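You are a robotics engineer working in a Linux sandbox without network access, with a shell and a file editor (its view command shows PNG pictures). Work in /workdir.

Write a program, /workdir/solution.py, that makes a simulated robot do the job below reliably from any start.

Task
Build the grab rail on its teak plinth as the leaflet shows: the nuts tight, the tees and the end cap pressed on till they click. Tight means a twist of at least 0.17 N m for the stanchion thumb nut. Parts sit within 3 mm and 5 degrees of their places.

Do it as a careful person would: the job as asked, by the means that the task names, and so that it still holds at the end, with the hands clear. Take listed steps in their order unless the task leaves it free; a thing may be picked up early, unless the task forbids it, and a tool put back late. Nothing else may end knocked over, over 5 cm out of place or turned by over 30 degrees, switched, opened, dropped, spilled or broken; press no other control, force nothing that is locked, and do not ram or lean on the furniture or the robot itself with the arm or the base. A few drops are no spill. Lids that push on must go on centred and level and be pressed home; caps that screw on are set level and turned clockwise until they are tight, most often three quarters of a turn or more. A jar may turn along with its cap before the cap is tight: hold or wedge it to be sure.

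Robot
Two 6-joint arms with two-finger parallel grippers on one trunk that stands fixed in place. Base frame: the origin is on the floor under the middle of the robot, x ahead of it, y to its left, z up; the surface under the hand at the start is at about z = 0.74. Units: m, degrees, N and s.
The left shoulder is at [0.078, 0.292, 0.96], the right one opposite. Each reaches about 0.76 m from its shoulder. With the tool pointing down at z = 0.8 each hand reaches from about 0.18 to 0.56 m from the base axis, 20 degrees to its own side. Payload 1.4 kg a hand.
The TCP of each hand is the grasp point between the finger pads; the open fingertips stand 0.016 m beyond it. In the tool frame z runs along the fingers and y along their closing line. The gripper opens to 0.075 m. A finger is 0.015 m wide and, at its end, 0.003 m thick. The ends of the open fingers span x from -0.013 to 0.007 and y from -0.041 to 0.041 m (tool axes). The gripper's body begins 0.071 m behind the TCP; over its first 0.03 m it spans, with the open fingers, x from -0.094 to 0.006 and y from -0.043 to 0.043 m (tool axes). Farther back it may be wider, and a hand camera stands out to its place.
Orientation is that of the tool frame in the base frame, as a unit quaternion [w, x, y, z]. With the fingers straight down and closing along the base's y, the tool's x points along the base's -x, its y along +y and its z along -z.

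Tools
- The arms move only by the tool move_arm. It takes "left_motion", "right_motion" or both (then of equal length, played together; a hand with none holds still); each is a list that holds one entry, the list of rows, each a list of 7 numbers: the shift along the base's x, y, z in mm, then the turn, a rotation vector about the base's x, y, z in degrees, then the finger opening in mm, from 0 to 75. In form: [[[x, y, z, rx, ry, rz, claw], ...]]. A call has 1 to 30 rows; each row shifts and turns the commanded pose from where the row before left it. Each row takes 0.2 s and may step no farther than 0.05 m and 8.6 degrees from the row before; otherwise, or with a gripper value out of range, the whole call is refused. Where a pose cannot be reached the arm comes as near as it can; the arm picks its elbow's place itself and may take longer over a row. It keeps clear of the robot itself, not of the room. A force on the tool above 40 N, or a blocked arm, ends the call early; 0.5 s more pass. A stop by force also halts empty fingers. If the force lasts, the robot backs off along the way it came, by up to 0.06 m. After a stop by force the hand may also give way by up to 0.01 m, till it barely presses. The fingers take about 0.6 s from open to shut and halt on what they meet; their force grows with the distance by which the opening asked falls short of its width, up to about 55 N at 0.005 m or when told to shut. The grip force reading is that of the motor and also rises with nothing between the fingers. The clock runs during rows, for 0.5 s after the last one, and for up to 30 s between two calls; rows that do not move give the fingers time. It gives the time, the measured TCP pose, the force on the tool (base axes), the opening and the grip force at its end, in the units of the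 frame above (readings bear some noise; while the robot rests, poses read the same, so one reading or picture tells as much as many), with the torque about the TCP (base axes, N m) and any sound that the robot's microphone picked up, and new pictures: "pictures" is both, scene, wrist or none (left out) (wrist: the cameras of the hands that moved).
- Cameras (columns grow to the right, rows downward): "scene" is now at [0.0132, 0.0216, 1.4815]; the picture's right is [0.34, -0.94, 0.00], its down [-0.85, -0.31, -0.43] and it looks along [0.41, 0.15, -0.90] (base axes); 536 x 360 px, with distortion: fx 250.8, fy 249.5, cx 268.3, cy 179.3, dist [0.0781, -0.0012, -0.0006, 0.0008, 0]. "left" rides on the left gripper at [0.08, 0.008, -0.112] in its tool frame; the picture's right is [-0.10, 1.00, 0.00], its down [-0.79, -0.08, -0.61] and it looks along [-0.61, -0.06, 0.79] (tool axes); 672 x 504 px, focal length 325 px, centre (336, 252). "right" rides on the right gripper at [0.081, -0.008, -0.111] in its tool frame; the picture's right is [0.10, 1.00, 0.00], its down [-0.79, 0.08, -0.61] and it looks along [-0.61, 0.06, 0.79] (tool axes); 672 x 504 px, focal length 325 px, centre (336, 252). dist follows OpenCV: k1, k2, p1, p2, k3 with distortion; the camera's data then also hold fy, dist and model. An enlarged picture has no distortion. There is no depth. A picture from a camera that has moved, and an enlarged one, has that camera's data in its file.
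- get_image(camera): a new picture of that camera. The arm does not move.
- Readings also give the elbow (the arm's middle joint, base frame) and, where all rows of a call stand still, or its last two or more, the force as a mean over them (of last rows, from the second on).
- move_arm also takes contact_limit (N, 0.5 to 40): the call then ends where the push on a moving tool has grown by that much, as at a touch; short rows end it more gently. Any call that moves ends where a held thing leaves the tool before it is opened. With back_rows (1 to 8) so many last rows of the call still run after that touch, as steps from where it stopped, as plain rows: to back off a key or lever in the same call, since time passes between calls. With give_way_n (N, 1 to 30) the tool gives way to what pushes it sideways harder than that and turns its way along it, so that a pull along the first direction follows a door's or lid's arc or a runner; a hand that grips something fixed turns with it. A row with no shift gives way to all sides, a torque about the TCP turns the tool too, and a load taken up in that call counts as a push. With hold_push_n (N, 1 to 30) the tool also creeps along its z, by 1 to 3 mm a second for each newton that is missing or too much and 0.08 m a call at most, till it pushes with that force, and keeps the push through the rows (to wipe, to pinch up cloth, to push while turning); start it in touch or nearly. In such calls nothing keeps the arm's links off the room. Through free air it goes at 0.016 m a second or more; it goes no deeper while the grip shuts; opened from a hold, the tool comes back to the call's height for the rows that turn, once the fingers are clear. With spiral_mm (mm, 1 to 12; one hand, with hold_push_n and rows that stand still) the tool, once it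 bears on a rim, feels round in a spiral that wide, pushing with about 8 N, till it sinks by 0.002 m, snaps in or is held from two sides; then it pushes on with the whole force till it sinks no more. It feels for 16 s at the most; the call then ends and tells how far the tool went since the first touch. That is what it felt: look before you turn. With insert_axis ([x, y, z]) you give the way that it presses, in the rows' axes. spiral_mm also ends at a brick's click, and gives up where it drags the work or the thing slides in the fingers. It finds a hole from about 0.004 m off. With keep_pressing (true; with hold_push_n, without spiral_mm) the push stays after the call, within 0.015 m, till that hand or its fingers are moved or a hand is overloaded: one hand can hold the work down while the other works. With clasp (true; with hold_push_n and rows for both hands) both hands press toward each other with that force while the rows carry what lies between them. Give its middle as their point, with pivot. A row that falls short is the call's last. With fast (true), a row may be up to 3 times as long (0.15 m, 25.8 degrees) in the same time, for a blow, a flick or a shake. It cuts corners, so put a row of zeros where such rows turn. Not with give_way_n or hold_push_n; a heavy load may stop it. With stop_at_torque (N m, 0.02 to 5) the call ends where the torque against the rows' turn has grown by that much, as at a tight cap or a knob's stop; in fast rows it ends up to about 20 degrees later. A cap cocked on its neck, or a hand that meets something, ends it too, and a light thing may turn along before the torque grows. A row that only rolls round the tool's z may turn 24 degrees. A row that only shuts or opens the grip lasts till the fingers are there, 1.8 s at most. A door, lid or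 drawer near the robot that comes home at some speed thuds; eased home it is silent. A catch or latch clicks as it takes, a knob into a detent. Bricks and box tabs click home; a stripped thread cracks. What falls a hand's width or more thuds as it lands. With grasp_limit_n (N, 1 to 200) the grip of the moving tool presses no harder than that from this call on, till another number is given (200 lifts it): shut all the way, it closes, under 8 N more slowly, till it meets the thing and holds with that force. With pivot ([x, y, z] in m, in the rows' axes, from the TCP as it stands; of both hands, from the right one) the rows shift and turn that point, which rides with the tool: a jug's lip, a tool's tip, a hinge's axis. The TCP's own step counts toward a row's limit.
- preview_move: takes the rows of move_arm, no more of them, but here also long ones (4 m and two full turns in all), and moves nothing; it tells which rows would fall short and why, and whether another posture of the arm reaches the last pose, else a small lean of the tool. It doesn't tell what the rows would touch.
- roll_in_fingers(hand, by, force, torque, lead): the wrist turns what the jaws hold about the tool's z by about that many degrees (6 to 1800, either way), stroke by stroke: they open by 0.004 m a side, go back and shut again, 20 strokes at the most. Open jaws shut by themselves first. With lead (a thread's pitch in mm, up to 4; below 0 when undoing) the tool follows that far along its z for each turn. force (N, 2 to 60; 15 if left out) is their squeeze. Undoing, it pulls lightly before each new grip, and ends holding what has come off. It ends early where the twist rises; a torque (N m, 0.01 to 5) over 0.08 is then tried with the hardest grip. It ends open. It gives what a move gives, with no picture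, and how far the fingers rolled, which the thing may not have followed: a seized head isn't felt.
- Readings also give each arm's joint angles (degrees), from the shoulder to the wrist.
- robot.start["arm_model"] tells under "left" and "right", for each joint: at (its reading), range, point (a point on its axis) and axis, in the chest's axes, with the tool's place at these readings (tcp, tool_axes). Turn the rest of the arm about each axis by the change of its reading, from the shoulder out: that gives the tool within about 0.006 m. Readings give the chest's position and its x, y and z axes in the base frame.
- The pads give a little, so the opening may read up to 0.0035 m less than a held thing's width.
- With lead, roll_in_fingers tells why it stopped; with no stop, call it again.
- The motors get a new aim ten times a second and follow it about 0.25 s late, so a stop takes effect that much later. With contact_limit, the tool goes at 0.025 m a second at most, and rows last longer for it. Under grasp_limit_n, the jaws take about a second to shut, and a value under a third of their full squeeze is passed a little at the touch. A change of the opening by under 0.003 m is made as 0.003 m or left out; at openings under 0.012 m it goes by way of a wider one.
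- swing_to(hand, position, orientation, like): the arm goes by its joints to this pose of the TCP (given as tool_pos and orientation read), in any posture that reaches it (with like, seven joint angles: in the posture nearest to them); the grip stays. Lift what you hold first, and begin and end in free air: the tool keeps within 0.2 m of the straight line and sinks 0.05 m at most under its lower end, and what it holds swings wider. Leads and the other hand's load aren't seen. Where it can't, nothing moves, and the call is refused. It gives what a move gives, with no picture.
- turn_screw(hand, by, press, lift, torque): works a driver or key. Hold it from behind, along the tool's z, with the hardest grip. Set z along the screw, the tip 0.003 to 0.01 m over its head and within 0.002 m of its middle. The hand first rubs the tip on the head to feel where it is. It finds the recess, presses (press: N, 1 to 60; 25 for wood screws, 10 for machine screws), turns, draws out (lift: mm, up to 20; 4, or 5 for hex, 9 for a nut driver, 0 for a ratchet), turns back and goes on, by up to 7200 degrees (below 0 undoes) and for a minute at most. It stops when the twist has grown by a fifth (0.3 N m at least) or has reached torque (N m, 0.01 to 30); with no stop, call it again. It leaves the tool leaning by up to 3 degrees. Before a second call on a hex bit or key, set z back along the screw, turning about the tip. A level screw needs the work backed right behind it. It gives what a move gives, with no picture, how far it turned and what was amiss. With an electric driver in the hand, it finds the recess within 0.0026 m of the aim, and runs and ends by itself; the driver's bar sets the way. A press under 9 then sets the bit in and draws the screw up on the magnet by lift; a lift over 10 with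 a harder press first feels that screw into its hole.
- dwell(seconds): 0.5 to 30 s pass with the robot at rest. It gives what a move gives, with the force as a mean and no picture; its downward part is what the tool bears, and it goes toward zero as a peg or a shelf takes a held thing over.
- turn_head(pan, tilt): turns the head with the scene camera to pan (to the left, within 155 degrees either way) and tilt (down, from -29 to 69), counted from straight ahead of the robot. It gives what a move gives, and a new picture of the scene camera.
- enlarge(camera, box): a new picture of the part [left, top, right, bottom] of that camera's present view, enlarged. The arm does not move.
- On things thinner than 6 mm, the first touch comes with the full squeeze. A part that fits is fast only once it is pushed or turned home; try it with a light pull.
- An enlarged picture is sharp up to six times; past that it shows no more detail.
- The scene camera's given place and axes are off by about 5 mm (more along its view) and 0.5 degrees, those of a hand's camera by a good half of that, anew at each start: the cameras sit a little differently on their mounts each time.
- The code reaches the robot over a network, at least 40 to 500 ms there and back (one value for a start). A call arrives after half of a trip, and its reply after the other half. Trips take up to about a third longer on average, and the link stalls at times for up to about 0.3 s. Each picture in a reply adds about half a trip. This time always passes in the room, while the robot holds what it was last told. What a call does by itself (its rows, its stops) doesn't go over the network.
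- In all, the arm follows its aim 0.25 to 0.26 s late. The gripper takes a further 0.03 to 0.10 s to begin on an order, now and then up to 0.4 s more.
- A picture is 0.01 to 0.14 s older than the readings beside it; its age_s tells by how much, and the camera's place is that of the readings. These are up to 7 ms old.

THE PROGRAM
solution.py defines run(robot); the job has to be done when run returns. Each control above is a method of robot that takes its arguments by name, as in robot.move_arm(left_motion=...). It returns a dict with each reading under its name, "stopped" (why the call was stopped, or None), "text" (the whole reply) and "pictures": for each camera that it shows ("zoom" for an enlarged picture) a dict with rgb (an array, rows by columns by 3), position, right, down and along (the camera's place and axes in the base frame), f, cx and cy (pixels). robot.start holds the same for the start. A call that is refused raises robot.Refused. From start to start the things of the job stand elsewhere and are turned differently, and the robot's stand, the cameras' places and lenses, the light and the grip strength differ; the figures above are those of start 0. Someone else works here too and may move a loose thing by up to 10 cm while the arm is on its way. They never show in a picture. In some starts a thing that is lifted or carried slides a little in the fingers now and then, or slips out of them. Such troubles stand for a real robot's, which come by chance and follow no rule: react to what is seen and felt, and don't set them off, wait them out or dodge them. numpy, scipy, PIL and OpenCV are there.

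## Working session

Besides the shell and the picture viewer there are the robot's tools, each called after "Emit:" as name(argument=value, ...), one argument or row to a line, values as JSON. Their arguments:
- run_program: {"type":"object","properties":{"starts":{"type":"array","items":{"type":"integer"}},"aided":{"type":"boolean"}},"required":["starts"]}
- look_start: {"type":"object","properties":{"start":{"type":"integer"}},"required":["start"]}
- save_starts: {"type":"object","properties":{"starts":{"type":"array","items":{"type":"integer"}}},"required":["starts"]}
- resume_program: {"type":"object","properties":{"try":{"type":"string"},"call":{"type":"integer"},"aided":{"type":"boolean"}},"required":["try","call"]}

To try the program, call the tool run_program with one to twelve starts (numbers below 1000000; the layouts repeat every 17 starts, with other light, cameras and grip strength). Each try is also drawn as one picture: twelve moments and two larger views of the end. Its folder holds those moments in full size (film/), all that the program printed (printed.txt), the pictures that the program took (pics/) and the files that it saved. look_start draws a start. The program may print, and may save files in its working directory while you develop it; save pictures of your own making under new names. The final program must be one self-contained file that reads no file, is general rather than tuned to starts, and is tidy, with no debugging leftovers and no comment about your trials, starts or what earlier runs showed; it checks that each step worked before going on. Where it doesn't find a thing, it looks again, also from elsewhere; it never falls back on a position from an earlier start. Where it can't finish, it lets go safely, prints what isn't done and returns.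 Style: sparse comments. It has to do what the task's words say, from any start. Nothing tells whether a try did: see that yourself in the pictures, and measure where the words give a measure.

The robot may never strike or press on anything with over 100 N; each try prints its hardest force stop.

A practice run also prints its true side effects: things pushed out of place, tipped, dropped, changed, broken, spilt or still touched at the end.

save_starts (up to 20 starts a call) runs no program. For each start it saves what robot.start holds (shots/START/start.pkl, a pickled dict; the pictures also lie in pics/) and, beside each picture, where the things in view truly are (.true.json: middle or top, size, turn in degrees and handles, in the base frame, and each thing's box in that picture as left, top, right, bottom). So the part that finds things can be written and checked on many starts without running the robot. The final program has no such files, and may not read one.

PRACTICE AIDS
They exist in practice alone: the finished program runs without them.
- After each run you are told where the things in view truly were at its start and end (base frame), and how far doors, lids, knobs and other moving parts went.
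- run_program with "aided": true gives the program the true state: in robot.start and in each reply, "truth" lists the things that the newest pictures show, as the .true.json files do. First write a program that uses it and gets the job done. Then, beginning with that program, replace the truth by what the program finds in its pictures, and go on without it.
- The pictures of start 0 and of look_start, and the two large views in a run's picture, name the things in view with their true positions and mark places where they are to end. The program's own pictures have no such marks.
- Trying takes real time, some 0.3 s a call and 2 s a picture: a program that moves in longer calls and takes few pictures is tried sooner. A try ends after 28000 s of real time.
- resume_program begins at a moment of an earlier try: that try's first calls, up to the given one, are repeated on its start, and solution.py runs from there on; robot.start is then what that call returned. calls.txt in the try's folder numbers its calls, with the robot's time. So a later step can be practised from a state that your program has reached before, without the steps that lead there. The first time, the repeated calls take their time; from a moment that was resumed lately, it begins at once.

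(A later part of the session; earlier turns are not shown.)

```bash
cd /workdir && cat src/g_hands.py
```

```text
# ---------------------------------------------------------------- moving things

REACH = 0.715
PARK = np.array([0, -55, 138, 8, 90, 0]) * DEG


class Move:
    """An arm and a grasp that take a thing to a place."""

    def __init__(self, arm, grasp, place):
        self.arm, self.grasp, self.place = arm, grasp, place


def awkward(q):
    """The cost of a wrist that is wound far round, and of an arm that is folded so that its elbow stands out."""
    return (q[..., 5] / 3) ** 2 + (np.maximum(q[..., 2] - 135 * DEG, 0) / (20 * DEG)) ** 2


def drawn_back(T, distance):
    return T @ shift(z=-distance)


class Hands(Body):
    def __init__(self, robot):
        super().__init__(robot)
        self.world = World(self.arms)
        self.sight, self.retrying = Sight(self, self.world), False

    def wake(self):
        """Folds both arms out of the scene camera's view; a hand that stands out to the side is lifted in over the stair rail."""
        for arm in self.arms:
            high = np.array([0, -35, 80, 0, 90, 0]) * DEG
            over = [arm.q + np.array([0, -18, 0, -25, 0, 0]) * DEG, np.r_[arm.q[0], high[1:]], high] if arm.q[0] < -10 * DEG else []
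            self.follow(arm, over + [PARK])
            self.regain_step(arm)

    def travel(self, arm, q):
        if not arm.in_step:
            self.regain_step(arm)
        self.follow(arm, self.world.route(arm, q), rest=1)

    def park(self, arm, fold=0):
        q = PARK + np.array([0, 0, 0, fold, 0, 0]) * DEG
        if np.abs(arm.q - q).max() > 3 * DEG and not arm.busy and not (arm.load and arm.load.name == 'tube'):
            self.travel(arm, q)

    def lines(self, goals, length):
        """Joint paths on which the tools go straight, by at most that many mm a row."""
        moves = {arm: gap(arm.tool(), T) for arm, T in goals.items()}
        count = max(math.ceil(max(norm(d[:3]) / (length * MM), norm(d[3:]) / (5 * DEG), 1)) for d in moves.values())
        paths = {arm: arm.solve(np.array([moved(arm.tool(), d * k / count) for k in range(1, count + 1)])) for arm, d in moves.items()}
        for arm, path in paths.items():
            if arm.room(path).min() < 0.5:
                raise Failed(f'the {arm.name} arm cannot reach')
        return paths

    def glide(self, arm, T, length=15):
        self.play({arm: arm.lead(self.lines({arm: T}, length)[arm])})

    def run_up(self, arm, T, way, again=False):
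        """Comes to a pose along a way, with each joint on the side of its play on which going on will keep it.

        Done again, it makes up for the lag that the joints have shown so far."""
        q, behind = arm.solve(np.array([T, shift(*(-8 * MM * way)) @ T]))
        if arm.room(np.array([q, behind])).min() < 0.5:
            raise Failed(f'the {arm.name} arm cannot reach')
        if self.world.clearance(arm, q, None, [(shape, B, 0) for shape, B, _ in self.world.obstacles(arm)], most=0)[0] < -3 * MM:
            raise Failed(f'no room for the {arm.name} hand')
        if not again:
            arm.sides, arm.lag, arm.run_ups = np.where(np.abs(q - behind) > 0.02 * DEG, np.sign(q - behind), 1), np.zeros(6), 0
        run = arm.sides * np.maximum(np.abs(q - behind), 0.6 * DEG)
        aim, back = arm.aims(q, arm.sides) + arm.lag, arm.aims(q - run, -arm.sides) + arm.lag
        first = np.linspace(arm.aim, back, 2 + int(norm(gap(arm.tool(), T)[:3]) / (12 * MM)))[1:]
        self.play({arm: np.vstack([first, back, aim - np.outer([0.9, 0.65, 0.4, 0.2, 0.07, 0], run)])})
        arm.motion, arm.run_ups = arm.sides.copy(), arm.run_ups + 1
        arm.lag = arm.lag + (q - arm.middle()) / (arm.run_ups + 0.4)
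        lag_log(arm, 0)
        note('   run', arm.run_ups, gap(T, arm.tool())[:3] / MM, np.round((q - arm.middle()) * arm.sides / DEG * 100))

    def advance(self, arm, T, length=4):
        """Goes on after a run-up."""
        path, start = self.lines({arm: T}, length)[arm], arm.middle()
        path = np.vstack([path[:-1], (np.vstack([start, path])[-2] + 2 * path[-1]) / 3, path[-1]])
        aims = arm.aims(path, np.sign(path[-1] - start)) + arm.lag
        self.play({arm: np.where(np.abs(path[-1] - start) > 0.3 * DEG, aims, arm.aim + path - start)})

    def strain(self, arm, T, force):
        """The aims at which the arm's soft joints press with a force, and without a twist, where the tool stands at T."""
        q = arm.solve(T)
        give = arm.jacobian(q, T[:3, 3])[:3].T @ force / STIFFNESS
        return arm.aims(q, np.clip(give / DEAD_BAND, -1, 1)) + give

    def set_claw(self, arm, opening, squeeze=200):
        arm.claw = opening
        self.play({arm: arm.aim[None]}, grasp_limit_n=squeeze)

    def rise(self, arm, height, along=EZ):
        """Lifts the hand, tipping it where the wrist has no more room."""
        q = arm.solve(shift(*(height * along)) @ arm.tool())
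        if arm.room(q) > 1:
            self.glide(arm, shift(*(height * along)) @ arm.tool(), 12)
        elif not np.isnan(q).any():
            self.follow(arm, [np.clip(q, arm.limits[0] + 2 * DEG, arm.limits[1] - 2 * DEG)], length=12)
        else:
            self.follow(arm, [arm.middle() - np.array([0, height / 0.6, 0, 0, 0, 0])], length=12)

    def take_view(self, arm, views, obstacles):
        """Goes to the cheapest of the views (cost, target, tool orientation, height in the picture, distance) that it can."""
        for _, target, R, height, distance in sorted(views, key=lambda view: view[0]):
            sight = arm.mount[:3, :3] @ np.array([0, -height, 1]) / math.hypot(height, 1)
            T = shift(*(target - R[:3, :3] @ (arm.mount[:3, 3] + distance * sight))) @ R
            q = arm.solve(T)
            if T[2, 3] > TABLE + 0.11 and arm.room(q) > 7 and self.world.clearance(arm, q, arm.claw, obstacles)[0] > 22 * MM:
                self.travel(arm, q)
                return True
        return False

    def overlook(self, arm, target, swing=0, pitch=5, lean=0):
        """Turns a hand's camera on a point from a quarter of a metre off, with the hand swung, pitched and leant about so far."""
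        self.park(self.other(arm))
        bearing = heading(target - arm.points[0])
        views = [(2 * (1 - ease) + abs(tip) / 20 + abs(distance - 0.25) * 10, target,
                  turn(EZ, bearing + swing * ease) @ turn(EX, lean * ease) @ pointing(EY, pitch + tip), 0.38, distance)
                 for ease, tip, distance in itertools.product((1, 0.7, 0.4, 0), (0, -12, 12, -24, 24), (0.25, 0.22, 0.28))]
        return self.take_view(arm, views, self.world.obstacles(arm))

    def calibrate(self, arm):
        """Looks at the plinth from several sides to learn where the arm truly is."""
        side = 1 if arm is self.left else -1
        for swing, pitch, lean in ((0, 5, 0), (60, 5, 0), (25, 30, -20), (-60, 5, 0), (-10, 15, 25)):
            if self.overlook(arm, apply(self.world.plinth.pose, (0, side * 30 * MM, PLINTH_TOP * MM)), side * swing, pitch, side * lean):
                view = self.look(arm)
                self.sight.fingers(arm, view)
                self.sight.plinth(arm, view, 35 * MM)
        if self.sight.calibrator.views[arm] < 3:
            raise Failed(f'the {arm.name} hand does not find the plinth')

    def within_reach(self, thing):
        """A thing's pose, drawn in if it seems to lie beyond the longest reach: so far out, places are known less well."""
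        way = min((thing.middle - arm.points[0] for arm in self.arms), key=norm) * (1, 1, 0)
        return shift(*way * min(0, REACH / norm(way) - 1)) @ thing.pose

    def reaching(self, arm, T):
        """A tool pose, drawn in by a few mm if the arm is too short for it."""
        way = arm.points[0] - T[:3, 3]
        poses = np.array([shift(*way / norm(way) * k * MM) @ T for k in range(9)])
        return poses[np.argmax(arm.room(arm.solve(poses)) > 1.5)]

    def moves(self, thing, start, places, arms, choosy=False, lift=30 * MM * EZ, lean=70, level=False, accept=None):
        """The best move of a thing from a pose to one of the places (pose, cost), where the tool may lean so far; or None."""
        found = grasps(thing.kind, start)
        if not found or not places:
            return None
        tools, costs = np.array([grasp.tool for grasp in found]), np.array([grasp.cost for grasp in found])
        above = np.array([drawn_back(grasp.tool, grasp.over + 14 * MM) for grasp in found])
        ends, prices = np.array([T for T, _ in places]), np.array([cost for _, cost in places])
        fair = ends[:, 2, :3] @ tools[:, :3, 2].T < -math.cos(lean * DEG)
        if level:
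            fair &= np.abs(ends[:, 2, :3] @ tools[:, :3, 1].T) < np.abs(tools[:, :3, 1] @ start[2, :3]) + 0.1
        start = shift(z=max(0, TABLE - lowest(thing.shape, start))) @ start
        up, options, poses = shift(z=4 * MM), [], {}
        for arm in (arm for arm in arms if not arm.busy):
            taking = arm.solve(np.stack([up @ start @ tools, start @ above, shift(z=22 * MM) @ start @ tools], -3))
            # An arm that is nearly stretched has no reach to spare for errors.
            ease = arm.room(taking, 30 if choosy else 17).min(-1)
            p, g = np.nonzero(fair & (ease > 2))
            if len(g):
                T = ends[p] @ tools[g]
                giving = arm.solve(np.stack([up @ T, drawn_back(T, 30 * MM), shift(*lift) @ T], -3))
                room = arm.room(giving).min(-1)
                cost = costs[g] + prices[p] + (10 / np.maximum(room, 1)) ** 1.5 + (8 / ease[g]) ** 1.5 + awkward(giving[:, 0]) + awkward(taking[g, 0])
                options += [(cost[k], arm, g[k], p[k], taking[g[k]], giving[k]) for k in np.flatnonzero(room > 4)]
                poses[arm] = self.world.obstacles(arm, [thing], alone=not self.other(arm).busy)
        options.sort(key=lambda option: option[0])
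        known, accepted = {}, {}

        def clearance(arm, q, opening):
            key = arm, opening, np.round(q[0] / (0.7 * DEG)).tobytes()
            if key not in known:
                known[key] = self.world.clearance(arm, q, opening, poses[arm], most=8 * MM).min()
            return known[key]

        for margin, play in ((5.5, 15), (3.5, 15), (2, 15), (1.5, 8)):
            for _, arm, g, p, taking, giving in options:
                grasp = found[g]
                grasp.opening = min(75, grasp.width + play)
                if clearance(arm, taking, grasp.opening) < margin * MM:
                    continue
                if clearance(arm, giving, grasp.width + 8) < min(margin, 4) * MM:
                    continue
                if accept and p not in accepted:
                    accepted[p] = accept(settled(thing.kind, places[p][0]))
                if accepted.get(p, True):
                    return Move(arm, grasp, places[p][0])
        return None

    def approach(self, arm, thing, grasp):
        """Brings the open hand over a thing and measures it; False if it is not where it was thought to be."""
        self.park(self.other(arm))
        obstacles = self.world.obstacles(arm)
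        T = thing.pose @ grasp.tool
        arm.claw = max(grasp.opening, 50)
        views = [arm.solve(drawn_back(T, grasp.over + distance * MM)) for distance in (58, 43, 28, 14)]
        views = [q for q in views if arm.room(q) > 2]
        if not views:
            raise Failed(f'no place from which to look at the {thing.name}')
        self.travel(arm, views[int(np.argmax(self.world.clearance(arm, views, arm.claw, obstacles, most=20 * MM)))])
        before = thing.pose
        if not self.sight.loose(self.look_at(arm, thing, 28 * MM), thing, 22 * MM, anyhow=True):
            raise Missing(f'the {thing.name} is not where it was')
        T = self.reaching(arm, thing.pose @ grasp.tool)
        change, q = gap(before @ grasp.tool, thing.pose @ grasp.tool), arm.solve(np.array([T, drawn_back(T, grasp.over + 8 * MM)]))
        return norm(change[:3]) < 6 * MM and norm(change[3:]) < 6 * DEG and arm.room(q).min() > 1

    def pick(self, arm, thing, grasp):
        """Pinches a thing that the hand has approached, and lifts it a little."""
        arm.claw = grasp.opening
        T, over, thing.origin = self.reaching(arm, thing.pose @ grasp.tool), grasp.over, thing.pose
        self.run_up(arm, drawn_back(T, over), T[:3, 2])
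        for _ in range(3):
            if not self.sight.loose(self.look_at(arm, thing), thing, 6 * MM):
                raise Missing(f'the {thing.name} is not where it was')
            T = self.reaching(arm, thing.pose @ grasp.tool)
            miss = norm(gap(arm.tool(), drawn_back(T, over))[:3])
            if miss > 2 * MM:
                self.run_up(arm, drawn_back(T, over), T[:3, 2], again=True)
            if miss < 5 * MM:
                break
        self.advance(arm, T, 5)
        note('pick', thing.name, gap(T, arm.tool())[:3] / MM, arm.force, arm.q / DEG)
        for limit in (2, 3):
            if norm(gap(arm.tool(), T)[:3]) > limit * MM:
                self.run_up(arm, T, T[:3, 2], again=True)
                note('pick again', gap(T, arm.tool())[:3] / MM, arm.force)
        if norm(gap(arm.tool(), T)[:3]) > 4 * MM:
            raise Failed(f'the fingers do not get round the {thing.name}')
        self.set_claw(arm, 0, thing.kind.squeeze)
        if abs(arm.width + 1 - grasp.width) > 4:
            raise Missing(f'the fingers did not close on the {thing.name}')
        grip = inv(arm.tool()) @ thing.pose
        pinch = inv(grasp.tool)
        grip[1, 3] = pinch[1, 3]
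        arm.load, arm.way_out, arm.weight, arm.weight_at = thing, EZ, thing.kind.weight, apply(grip, thing.shape.middle)
        thing.grip, thing.seat, thing.share = grip, None, 0.8
        self.rise(arm, 22 * MM)
        self.check_load(arm)

    def check_load(self, arm):
        if not self.holds(arm):
            raise Missing(f'the {arm.load.name} has left the fingers')

    def holds(self, arm):
        return arm.load is not None and arm.width > arm.load.kind.pinches[0][2] - 6

    def release(self, arm, extra=9):
        thing, tool = arm.load, arm.tool()
        thing.pose, arm.load = tool @ thing.grip, None
        self.set_claw(arm, min(75, arm.width + extra + 1))

    def measure(self, arm, load=True):
        """Sees the plinth, and the thing in the hand, with that hand's camera."""
        view = self.look(arm)
        if not self.sight.plinth(arm, view):
            raise Missing('the plinth is not where it was')
        if arm.load:
            self.check_load(arm)
            if load and not self.sight.held(arm, self.look_at(arm, arm.load) if arm.load.shape.radius < SMALL else view):
                raise Missing(f'the {arm.load.name} is not in the fingers as it should be')
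        return view

    def seated(self, arm, thing, heights):
        """Measures the plinth and a thing on it, which may stand at these heights (mm) over its seat; gives its pose there, or None."""
        view = self.measure(arm)
        return self.sight.seated(self.look_at(arm, thing) if thing.shape.radius < SMALL else view, thing, [(0, 0, z) for z in heights])

    def tool_for(self, arm, seat, offset=(0, 0, 0)):
        """The tool pose that puts its load at a seat on the plinth, shifted by an offset in mm."""
        return self.world.plinth.pose @ shift(*np.multiply(offset, MM)) @ seat @ inv(arm.load.grip)

    def line_up(self, arm, seat, way, distance, points, measure=None, within=1.0 * MM):
        """Brings the held thing to a distance (mm) from its seat, back along a way, with its points in line with their places."""
        for attempt in range(4):
            self.run_up(arm, self.tool_for(arm, seat, way * distance), -self.world.plinth.pose[:3, :3] @ way, attempt > 0)
            (measure or self.measure)(arm)
            error = apply(inv(self.world.plinth.pose) @ arm.load.pose, points) - apply(seat, points)
            note('line_up', attempt, error.ravel() / MM, gap(inv(self.world.plinth.pose) @ arm.load.pose, seat)[3:] / DEG)
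            if np.linalg.norm(error - np.outer(error @ way, way), axis=1).max() < within * (1 + attempt / 3):
                break

    def height_over(self, arm, seat, way=EZ):
        self.world.settle()
        return ((inv(self.world.plinth.pose) @ arm.load.pose)[:3, 3] - seat[:3, 3]) @ way / MM

    def wiggle(self, arm, T, way, radius, pivot=None, push=0.0):
        """Moves the tool round a pose in a spiral, pushing against a way with so many N; about a pivot, the radius is an angle."""
        u = np.cross(way, EX if abs(way[0]) < 0.7 else EZ)
        s = np.linspace(0, 1, 26)
        ring = radius * np.sqrt(s) * np.exp(1j * 2 * math.pi * 3.2 * np.sqrt(s))
        offsets = [z.real * u + z.imag * np.cross(way, u) for z in (*ring, ring[-1] / 2, 0j)]
        moves = [shift(*offset) if pivot is None else pose(pivot, rot(offset)) @ pose(-pivot) for offset in offsets]
        give = arm.jacobian(arm.q, T[:3, 3])[:3].T @ way * -push / STIFFNESS
        self.play({arm: arm.lead(arm.solve(np.array(moves) @ T)) + arm.lag + give})
```

```bash
cd /workdir && cat src/h_work.py src/j_job.py
```

```text
# ---------------------------------------------------------------- fetching and placing

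class Work(Hands):
    def survey(self):
        """Looks over the table with both arms folded away; if things are missing, again with the hands held otherwise."""
        world = self.world
        for fold, pan in ((0, 0), (-45, 8)):
            for arm in self.arms:
                self.park(arm, fold)
            found = Survey(*scene_views(self.robot, pan, TILES), world)
            note('survey', [(thing.name, *(thing.middle / MM).round().astype(int).tolist()) for thing in found.things if thing.seat is None], found.corner / MM)
            plinth, mounted, self.plinth_from_head = found.things[0], world.mounted(), found.things[0].middle
            for thing in found.things:
                thing.pose = shift(*world.skew) @ thing.pose
            if not world.things or norm((plinth.middle - world.plinth.middle)[:2]) > 14 * MM:
                self.sight.calibrator.forget_place(plinth.pose, 6 if world.things else 3, 1)
            else:
                plinth = world.plinth
            world.things = ([plinth] + mounted + [arm.load for arm in self.arms if arm.load]
                            + [thing for thing in found.things[1:] if thing.seat is None])
            world.corner, world.clutter = found.corner + world.skew[:2], found.clutter
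            if all(len(world.all(name)) == looks[0] for name, looks in LOOKS.items()):
                break

    def attempt(self, step, *what, tries=6):
        """Does a step; after trouble, frees the hands, looks round and does it anew."""
        for done in range(tries):
            self.retrying = done > 0
            try:
                if done:
                    self.recover()
                return step(*what)
            except Exception as trouble:
                note_trouble(self, step, trouble)
                self.world.upset = True
                if done == tries - 1:
                    raise

    def recover(self):
        free = [arm for arm in self.arms if not arm.busy]
        for arm in free:
            if not arm.in_step:
                self.regain_step(arm)
            if not self.holds(arm):
                arm.load = None
                self.set_claw(arm, min(75, max(arm.claw, arm.width + 10)))
            if arm.tool()[2, 3] < TABLE + 0.17:
                self.rise(arm, 42 * MM, arm.way_out if arm.load else -arm.tool()[:3, 2])
                arm.way_out = EZ
        # The tube is too long to be folded away with an arm.
        if not self.right.busy and not any(arm.load and arm.load.name == 'tube' for arm in free):
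            self.survey()
        for arm in free:
            if arm.load:
                self.put_away(arm)

    def spots(self, thing, toward):
        """Free places, on the table or the plinth, at which a thing may be put down: (pose, cost)."""
        world, reach = self.world, thing.shape.radius
        grid = [(x, y, TABLE) for x in np.arange(0.27, 0.6, 0.025) for y in world.corner[1] - np.arange(0.04, 0.8, 0.025)
                if min(x - world.corner[0], world.corner[1] - y) > reach + 15 * MM]
        points = np.vstack([grid, apply(world.plinth.pose, box((-20, 0, 20), (-20, 0, 20), (PLINTH_TOP,)))])
        free = np.full(len(points), np.inf)
        for shape, T, _ in world.obstacles(self.left, [thing], alone=True):
            for height in (4 * MM, 20 * MM):
                distance = np.min([solid.distance(apply(inv(T), points + height * EZ)) for solid in shape.solids[:1 if shape is PLINTH else None]], 0)
                free = np.minimum(free, np.where((points[:, 2] > TABLE) & (shape is PLINTH), np.inf, distance))
        cost = (np.linalg.norm(points - thing.middle, axis=1) + np.linalg.norm(points - toward, axis=1)) / 0.2 + 0.04 / np.maximum(free - reach, MM)
        chosen = []
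        for k in np.argsort(cost):
            if free[k] > reach + 12 * MM and all(norm(points[k] - points[i]) > 45 * MM for i in chosen):
                chosen.append(k)
        return [(points[k], cost[k]) for k in chosen[:16]]

    def put_down_places(self, thing, spots, rests, tipped=False):
        """Places (pose, cost) at these spots; a thing that is set down a little tipped rights itself."""
        places, tips = [], [(FLAT, 0)] + [(turn(axis, side * 12), 2.0) for axis in (EX, EY) for side in SIDES] * tipped
        for (point, cost), (rest, period), (tip, more) in itertools.product(spots, rests, tips):
            angles = range(0, 360, 20 if period or tipped else 60)
            places += [(T, cost + more) for T in laid(thing.shape, shift(z=-lowest(thing.shape, tip @ rest)) @ tip @ rest, point, angles)]
        return places

    def plan(self, thing, final, toward):
        """The next move toward the one that final(pose, choosy) gives, and whether it is that one itself."""
        start, rests, spots = self.within_reach(thing), thing.kind.rests, functools.cache(lambda: self.spots(thing, toward))

        def relay(start, rest, accept=None):
            for first in range(0, len(spots()), 4):
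                places = self.put_down_places(thing, spots()[first:first + 4], [rest], rest is not resting(thing.kind, start))
                if move := self.moves(thing, start, places, self.arms, choosy, level=True, accept=accept):
                    return move

        def handy(T):
            return relay(T, rests[-1], lambda T: final(T, choosy))

        now = resting(thing.kind, start)
        between = rests[1] if now is rests[0] and len(rests) > 2 else now
        for choosy in (True, False):
            if move := final(start, choosy):
                return move, True
            if move := handy(start) or relay(start, between, handy) or between is not now and relay(start, now, lambda T: relay(T, between)):
                return move, False
        raise Failed(f'no way to take the {thing.name} to its place')

    def fetch(self, thing, final, toward, take=True):
        """Takes a thing into the hand as final asks, or only readies it: it is put elsewhere where one grasp will not do."""
        for _ in range(7):
            for _ in range(3):
                move, direct = self.plan(thing, final, toward)
                if direct and not take:
                    return move
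                if self.approach(move.arm, thing, move.grasp):
                    break
            self.pick(move.arm, thing, move.grasp)
            if direct:
                return move
            self.put_down(move.arm, move.place)
        raise Failed(f'the {thing.name} could not be taken up as it has to be')

    def put_down(self, arm, place):
        thing = arm.load
        self.travel(arm, arm.solve(shift(z=22 * MM) @ place @ inv(thing.grip)))
        self.check_load(arm)
        T = place @ inv(thing.grip)
        self.run_up(arm, shift(z=6 * MM) @ T, -EZ)
        self.advance(arm, shift(z=-2 * MM) @ T, 2)
        self.release(arm)
        thing.pose = settled(thing.kind, pose((*thing.pose[:2, 3], place[2, 3]), place[:3, :3]))
        self.withdraw(arm)

    def put_away(self, arm):
        """Lays down what a hand holds, in whatever way it may sit in the fingers."""
        thing = arm.load
        self.sight.held(arm, self.look_at(arm, thing))
        obstacles = self.world.obstacles(arm)
        places = self.put_down_places(thing, self.spots(thing, thing.middle), thing.kind.rests, True) + [(thing.origin, 6)]
        if thing.name in ('tube', 'grip'):
            x, _, z = inv(thing.grip)[:3, 2]
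            places += [(T @ turn(EY, -heading((-z, -x))), cost) for T, cost in places]
        tools = np.array([T @ inv(thing.grip) for T, _ in places])
        q = arm.solve(np.stack([shift(z=4 * MM) @ tools, shift(z=25 * MM) @ tools], 1))
        for k in np.argsort([cost for _, cost in places] + 6 * tools[:, 2, 2] + 20 / np.maximum(arm.room(q).min(-1), 1)):
            if arm.room(q[k]).min() > 3 and self.world.clearance(arm, q[k], arm.width + 10, obstacles).min() > 2 * MM:
                self.travel(arm, q[k, 1])
                try:
                    self.play({arm: arm.lead(self.lines({arm: shift(z=-6 * MM) @ tools[k]}, 3)[arm])}, contact_limit=6)
                except Stopped:
                    pass
                self.release(arm)
                self.regain_step(arm)
                self.withdraw(arm)
                return self.survey()
        raise Failed(f'no place to lay the {thing.name} down')

    def withdraw(self, arm, distance=40 * MM):
        self.rise(arm, distance, -arm.tool()[:3, 2])

    def bring(self, name, seats, way, distance, leans, arms=None, take=True):
        """Fetches the handiest loose thing of a sort and holds it some way (mm) off one of the seats; gives the arm and that seat.

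        leans: how far the tool may lean there, by choice and at need."""
        world = self.world
        loose = [thing for thing in world.all(name) if thing.seat is None]
        if not loose:
            raise Missing(f'no {name} is to be seen')
        side, goal = np.sign(seats[0][1, 3]), (world.plinth.pose @ seats[0])[:3, 3]
        thing = max(loose, key=lambda thing: side * thing.middle[1] + (norm(thing.middle - goal) < 50 * MM))

        def final(start, choosy):
            places = [(world.plinth.pose @ seat, 0) for seat in seats]
            return self.moves(thing, start, places, arms or self.arms, choosy, world.plinth.pose[:3, :3] @ way * distance * MM, leans[not choosy])

        move = self.fetch(thing, final, goal, take)
        seat = min(seats, key=lambda T: norm(gap(world.plinth.pose @ T, move.place)))
        if take:
            self.travel(move.arm, move.arm.solve(self.tool_for(move.arm, seat, way * distance)))
            move.arm.way_out = world.plinth.pose[:3, :3] @ way
        return move.arm, seat

    def enter(self, arm, seat, way, drop, depth, points):
        """Brings the held thing onto what it meets that far (mm) from its seat, and makes sure that it has gone on by depth."""
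        self.heard = ''
        self.measure(arm)
        for _ in range(5):
            self.line_up(arm, seat, way, drop + 4, points)
            self.advance(arm, self.tool_for(arm, seat, way * (drop - depth - 2)), 2.5)
            self.measure(arm, load=False)
            note('ENTRY', arm.load.name, drop, '%.1f' % self.height_over(arm, seat, way), arm.force)
            if self.height_over(arm, seat, way) < drop - 0.7 * depth:
                return
            self.wiggle(arm, self.tool_for(arm, seat, way * (drop - depth)), way, 4.5 * MM)
            self.sight.calibrator.loosen(2, 1)
            self.measure(arm, load=False)
            note('WIGGLE', '%.1f' % self.height_over(arm, seat, way), arm.force)
            if self.height_over(arm, seat, way) < drop - 0.5 * depth:
                return
            self.rise(arm, 14 * MM, way)
            self.measure(arm)
        raise Failed(f'the {arm.load.name} does not go on')

    def press(self, poses, forces):
        """Pushes each hand, where it stands at its pose, with a growing share of its force (N) till something clicks."""
        last = {arm: arm.aim for arm in poses}
        try:
            for share in np.linspace(0.25, 1, 7):
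                self.play({arm: np.linspace(arm.aim, self.strain(arm, T, share * forces[arm]), 5)[[1, 2, 3, 4, 4]] for arm, T in poses.items()})
                note('press', '%.2f' % share, [(arm.force, gap(T, arm.tool()) / UNITS) for arm, T in poses.items()], self.heard)
                if 'snap' in self.heard or 'click' in self.heard:
                    return True
            return False
        finally:
            self.play({arm: np.linspace(arm.aim, last[arm], 8)[1:] for arm in poses})

    def let_go(self, arm, seat):
        thing = arm.load
        self.release(arm)
        thing.seat = seat
        self.sight.calibrator.loosen(2, 1)
        self.withdraw(arm)

    def leave(self, arm, seat, heights=(0,)):
        """Lets go of a thing at its seat, draws back and measures how it sits."""
        thing = arm.load
        self.let_go(arm, seat)
        for _ in range(3):
            T = self.seated(arm, thing, heights)
            note('LEFT', thing.name, T is not None and gap(seat, T) / UNITS)
            if T is not None:
                return thing
            self.rise(arm, 20 * MM)
        thing.seat = None
        raise Missing(f'the {thing.name} is not at its place')

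    def adopt(self, name, seat, heights=(0,)):
        """After trouble, looks whether a thing has got to its seat all the same; gives that thing, or None."""
        world, arm = self.world, self.left if seat[1, 3] > 0 else self.right
        thing, arm.claw = Thing(name, world.plinth.pose @ seat), 75
        if not self.retrying or not self.overlook(arm, thing.middle):
            return None
        near = [other for other in world.all(name) if norm(other.middle - thing.middle) < 25 * MM]
        world.things, thing.seat = [other for other in world.things if other not in near], seat
        T = self.seated(arm, thing, heights)
        note('ADOPT', name, T is not None and gap(seat, T) / UNITS)
        if T is None:
            world.things += [other for other in near if other.seat is None]
            return None
        thing.seat = shift(z=(T - seat)[2, 3] * (len(heights) > 1)) @ seat
        world.things.append(thing)
        world.settle()
        return thing


# ---------------------------------------------------------------- the steps of the leaflet

STUDS = box((50, -50), (0,), (0,))
NUT_START = 41.0


def turns(seat, axis, angles):
    return [seat @ turn(axis, angle) for angle in angles]


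class Stanchions(Work):
    def make_room(self):
        """Slides the plinth away from the robot if the hands could not turn the near nuts."""
        world = self.world
        T = world.plinth.pose
        if apply(T, box((-50,), (-100, 100), (0,)))[:, 0].min() > 0.238:
            return
        rest = world.one('rest')
        farthest = apply(rest.pose, REST.points)[:, 0].min() - PLINTH.high[0] + 40 * MM
        goal = pose((min(0.308, farthest), T[1, 3], TABLE))
        self.drag([goal, shift(-11 * MM) @ goal])
        self.survey()

    def drag(self, goals):
        """Takes the plinth by its far studs and slides it through these poses."""
        world, grips = self.world, {}
        for arm, side in zip(self.arms, SIDES):
            obstacles = world.obstacles(arm, [world.plinth])
            options = []
            for yaw, pitch in itertools.product(range(-30, 46, 15), (-10, 0, 10)):
                grip = shift(50 * MM, side * 100 * MM, 36 * MM) @ turn(EZ, -side * yaw) @ pointing(EY, pitch) @ shift(0, 0, -8 * MM)
                q = arm.solve(np.array([shift(z=z) @ T @ grip for T in (world.plinth.pose, *goals) for z in (0, 40 * MM)]))
                if arm.room(q).min() > 3:
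                    room = world.clearance(arm, q[:2], 30, obstacles, most=15 * MM).min() / MM
                    options.append((room + min(arm.room(q).min(), 12) - abs(pitch) / 4 - abs(yaw) / 10, grip))
            if not options:
                raise Failed('the plinth is out of reach')
            grips[arm] = max(options, key=lambda option: option[0])[1]
            arm.claw = 30
            self.travel(arm, arm.solve(shift(z=40 * MM) @ world.plinth.pose @ grips[arm]))
            self.measure(arm)
            self.run_up(arm, shift(z=22 * MM) @ world.plinth.pose @ grips[arm], -EZ)
            self.advance(arm, world.plinth.pose @ grips[arm])
        for arm in self.arms:
            self.set_claw(arm, 0)
        note('studs', [arm.width for arm in self.arms])
        if min(arm.width for arm in self.arms) < 2:
            raise Missing('the fingers missed a stud')
        for goal in goals:
            lag = np.zeros((2, 3))
            for _ in range(6):
                paths = self.lines({arm: shift(*more) @ goal @ grips[arm] for arm, more in zip(self.arms, lag)}, 4)
                self.play({arm: arm.lead(path) for arm, path in paths.items()})
                studs = np.array([arm.tool()[:3, 3] - (goal @ grips[arm])[:3, 3] for arm in self.arms]) * (1, 1, 0)
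                note('drag', studs.ravel() / MM, [arm.force for arm in self.arms])
                if np.abs(studs[:, 0]).max() < 2.5 * MM:
                    break
                lag = np.clip(lag - np.clip(studs, -14 * MM, 14 * MM) * (1, 0, 0), -45 * MM, 45 * MM)
        self.play({arm: arm.q[None] for arm in self.arms})
        world.plinth.pose = goals[-1]
        self.sight.calibrator.forget_place(goals[-1], 8, 3)
        for arm in self.arms:
            self.set_claw(arm, 30)
            self.rise(arm, 45 * MM)
            self.measure(arm)

    def lay(self, name, side):
        """Puts a pad or a stanchion over a pair of studs."""
        height = PLINTH_TOP if name == 'pad' else PAD_TOP
        drop, seat = STUD_TOP - height, shift(0, side * 100 * MM, height * MM)
        if self.adopt(name, seat):
            return
        arm, seat = self.bring(name, turns(seat, EZ, (0, 180)), EZ, drop + 20, (21, 31))
        self.enter(arm, seat, EZ, drop, 6, STUDS)
        self.advance(arm, self.tool_for(arm, seat, (0, 0, -2)), 3)
        self.leave(arm, seat)

    def set_nut(self, seat):
        drop = STUD_TOP - NUT_START
        arm, seat = self.bring('nut', turns(seat, EZ, range(0, 360, 20)), EZ, drop + 20, (26, 31))
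        self.enter(arm, seat, EZ, drop, 5, np.zeros((1, 3)))
        return self.leave(arm, seat, (0, 3))

    def fasten(self, stud):
        seat = shift(*stud[:2], NUT_START * MM)
        nut = self.adopt('nut', seat, (0, 3, -3, -6)) or self.set_nut(seat)
        try:
            self.screw(nut)
        except Exception:
            self.world.things.remove(nut)
            raise

    def set_tee(self, side):
        drop, seat = POST_TOP + 35 - RAIL_HEIGHT, shift(0, side * 100 * MM, RAIL_HEIGHT * MM)
        if any(thing.name == 'tee' and thing.seat[1, 3] * side > 0 for thing in self.world.mounted()):
            return
        if tee := self.adopt('tee', seat, (0, 4, 8, 12, 16)):
            tee.seat = seat if (tee.seat - seat)[2, 3] < 1.5 * MM else None
            if tee.seat is not None:
                return
        arm, seat = self.bring('tee', turns(seat, EZ, (0, 180)), EZ, drop + 20, (12, 17))
        self.enter(arm, seat, EZ, drop, 6, box((0,), (-20, 20), (-35,)))
        self.advance(arm, self.tool_for(arm, seat, (0, 0, 4)), 2.5)
        if not self.press({arm: self.tool_for(arm, seat, (0, 0, 2))}, {arm: -38 * EZ}):
            raise Failed('a tee does not click')
        self.let_go(arm, seat)

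    def nut_tool(self, nut, yaw, pitch):
        """The tool pose that pinches a nut on its stud, with the fingertips clear of the plate."""
        T = shift(*nut.seat[:3, 3]) @ shift(z=9 * MM) @ turn(EZ, yaw) @ pointing(EY, pitch) @ shift(MM, 0, -10 * MM)
        T[2, 3] += nut.seat[2, 3] + (6 - pitch / 10) * MM - apply(T, FINGERTIPS)[:, 2].min()
        return self.world.plinth.pose @ T

    def stroke_window(self, nut):
        """The arm, its pitch and the first and last heading of the longest handy stroke."""
        yaws, options = np.arange(-180, 181, 3), []
        seat, nut.seat = nut.seat, shift(*nut.seat[:2, 3], PLATE_TOP * MM)
        for arm, pitch in itertools.product(self.arms, (-10, 0, 10, 20, 30)):
            tools = np.array([self.nut_tool(nut, yaw, pitch) for yaw in yaws])
            q = arm.solve(tools)
            good = (arm.room(q) > 3.5) & (arm.room(arm.solve(shift(z=32 * MM) @ tools)) > 1)
            if good.any():
                obstacles = self.world.obstacles(arm, [nut], alone=True)
                good[good] = self.world.clearance(arm, q[good], 31, obstacles, most=8 * MM) > 2 * MM
            for first, last in np.flatnonzero(np.diff(np.r_[0, good, 0])).reshape(-1, 2) - (0, 1):
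                while last - first > 46:
                    first, last = (first + 1, last) if abs(q[first, 5]) > abs(q[last, 5]) else (first, last - 1)
                span = yaws[last] - yaws[first]
                stretch = max(0, 30 - arm.room(q[first:last + 1] * (1, 1, 1, 1, 1, 0)).min()) / 100
                options.append((span * (1 - abs(pitch) / 80 - stretch), span, arm, pitch, yaws[last], yaws[first]))
        nut.seat = seat
        options = [option for option in options if option[1] > 24]
        if not options:
            raise Failed('no room to turn a nut')
        return max(options, key=lambda option: option[0])[2:]

    def screw(self, nut):
        """Runs a nut down its stud, stroke by stroke, till its twist rises."""
        arm, pitch, first, last = self.stroke_window(nut)
        note('window', arm.name, pitch, first, last)
        self.park(self.other(arm))
        arm.claw = 36
        self.travel(arm, arm.solve(shift(z=25 * MM) @ self.nut_tool(nut, first, pitch)))
        self.measure(arm)
        self.run_up(arm, shift(z=14 * MM) @ self.nut_tool(nut, first, pitch), -EZ)
        self.advance(arm, self.nut_tool(nut, first, pitch))
        trim, stops, turned_by = np.zeros(3), 0, (NUT_START - nut.seat[2, 3] / MM) * 360
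        for stroke in itertools.count():
            yaws = np.linspace(first, last, math.ceil((first - last) / (13 if turned_by < 1900 else 7)) + 1)
            path = arm.solve(np.array([shift(*trim) @ self.nut_tool(nut, yaw, pitch) for yaw in yaws]))
            try:
                self.play({arm: np.c_[np.vstack([arm.aim, arm.lead(path[1:])]), [0] * len(yaws)]}, fast=True,
                          grasp_limit_n=40 if turned_by < 2700 else 200, stop_at_torque=0.3)
                stops = 0
            except Stopped as stop:
                if 'torque' not in str(stop):
                    raise
                stops += 1
            if abs(arm.width - 24) > 4:
                raise Missing('the fingers did not close on the nut')
            yaw = heading((inv(self.world.plinth.pose) @ arm.tool())[:3, 1]) - 90
            turned_by += wrap(first - yaw - 90) + 90
            nut.seat = shift(*nut.seat[:2, 3], max(PLATE_TOP, NUT_START - turned_by / 360) * MM)
            note('stroke', stroke, '%.0f' % turned_by, 'tq %.2f' % arm.torque[2], 'w %.1f' % arm.width, stops, nut_truth(nut))
            if stops:
                self.set_claw(arm, 32)
                self.regain_step(arm)
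                path = np.vstack([path[yaws > first - wrap(first - yaw - 90) - 91], arm.middle()])
            if stops >= (1 if turned_by > 1700 else 3) or turned_by > 3600:
                break
            self.play({arm: np.c_[np.vstack([arm.aim, arm.lead(path[-2::-1])]), [32] * len(path)]}, fast=True)
            trim += 0.4 * gap(arm.tool(), self.nut_tool(nut, first, pitch))[:3]
            if stroke % 6 == 5:
                self.sight.plinth(arm, self.look(arm))
        self.set_claw(arm, 36)
        self.withdraw(arm)
        T = self.seated(arm, nut, (0, 3, 6))
        note('nut seat', T is not None and T[:3, 3] / MM)
        if not stops or T is None or T[2, 3] > (PLATE_TOP + 3.5) * MM:
            raise Failed('a nut is not tight')
```

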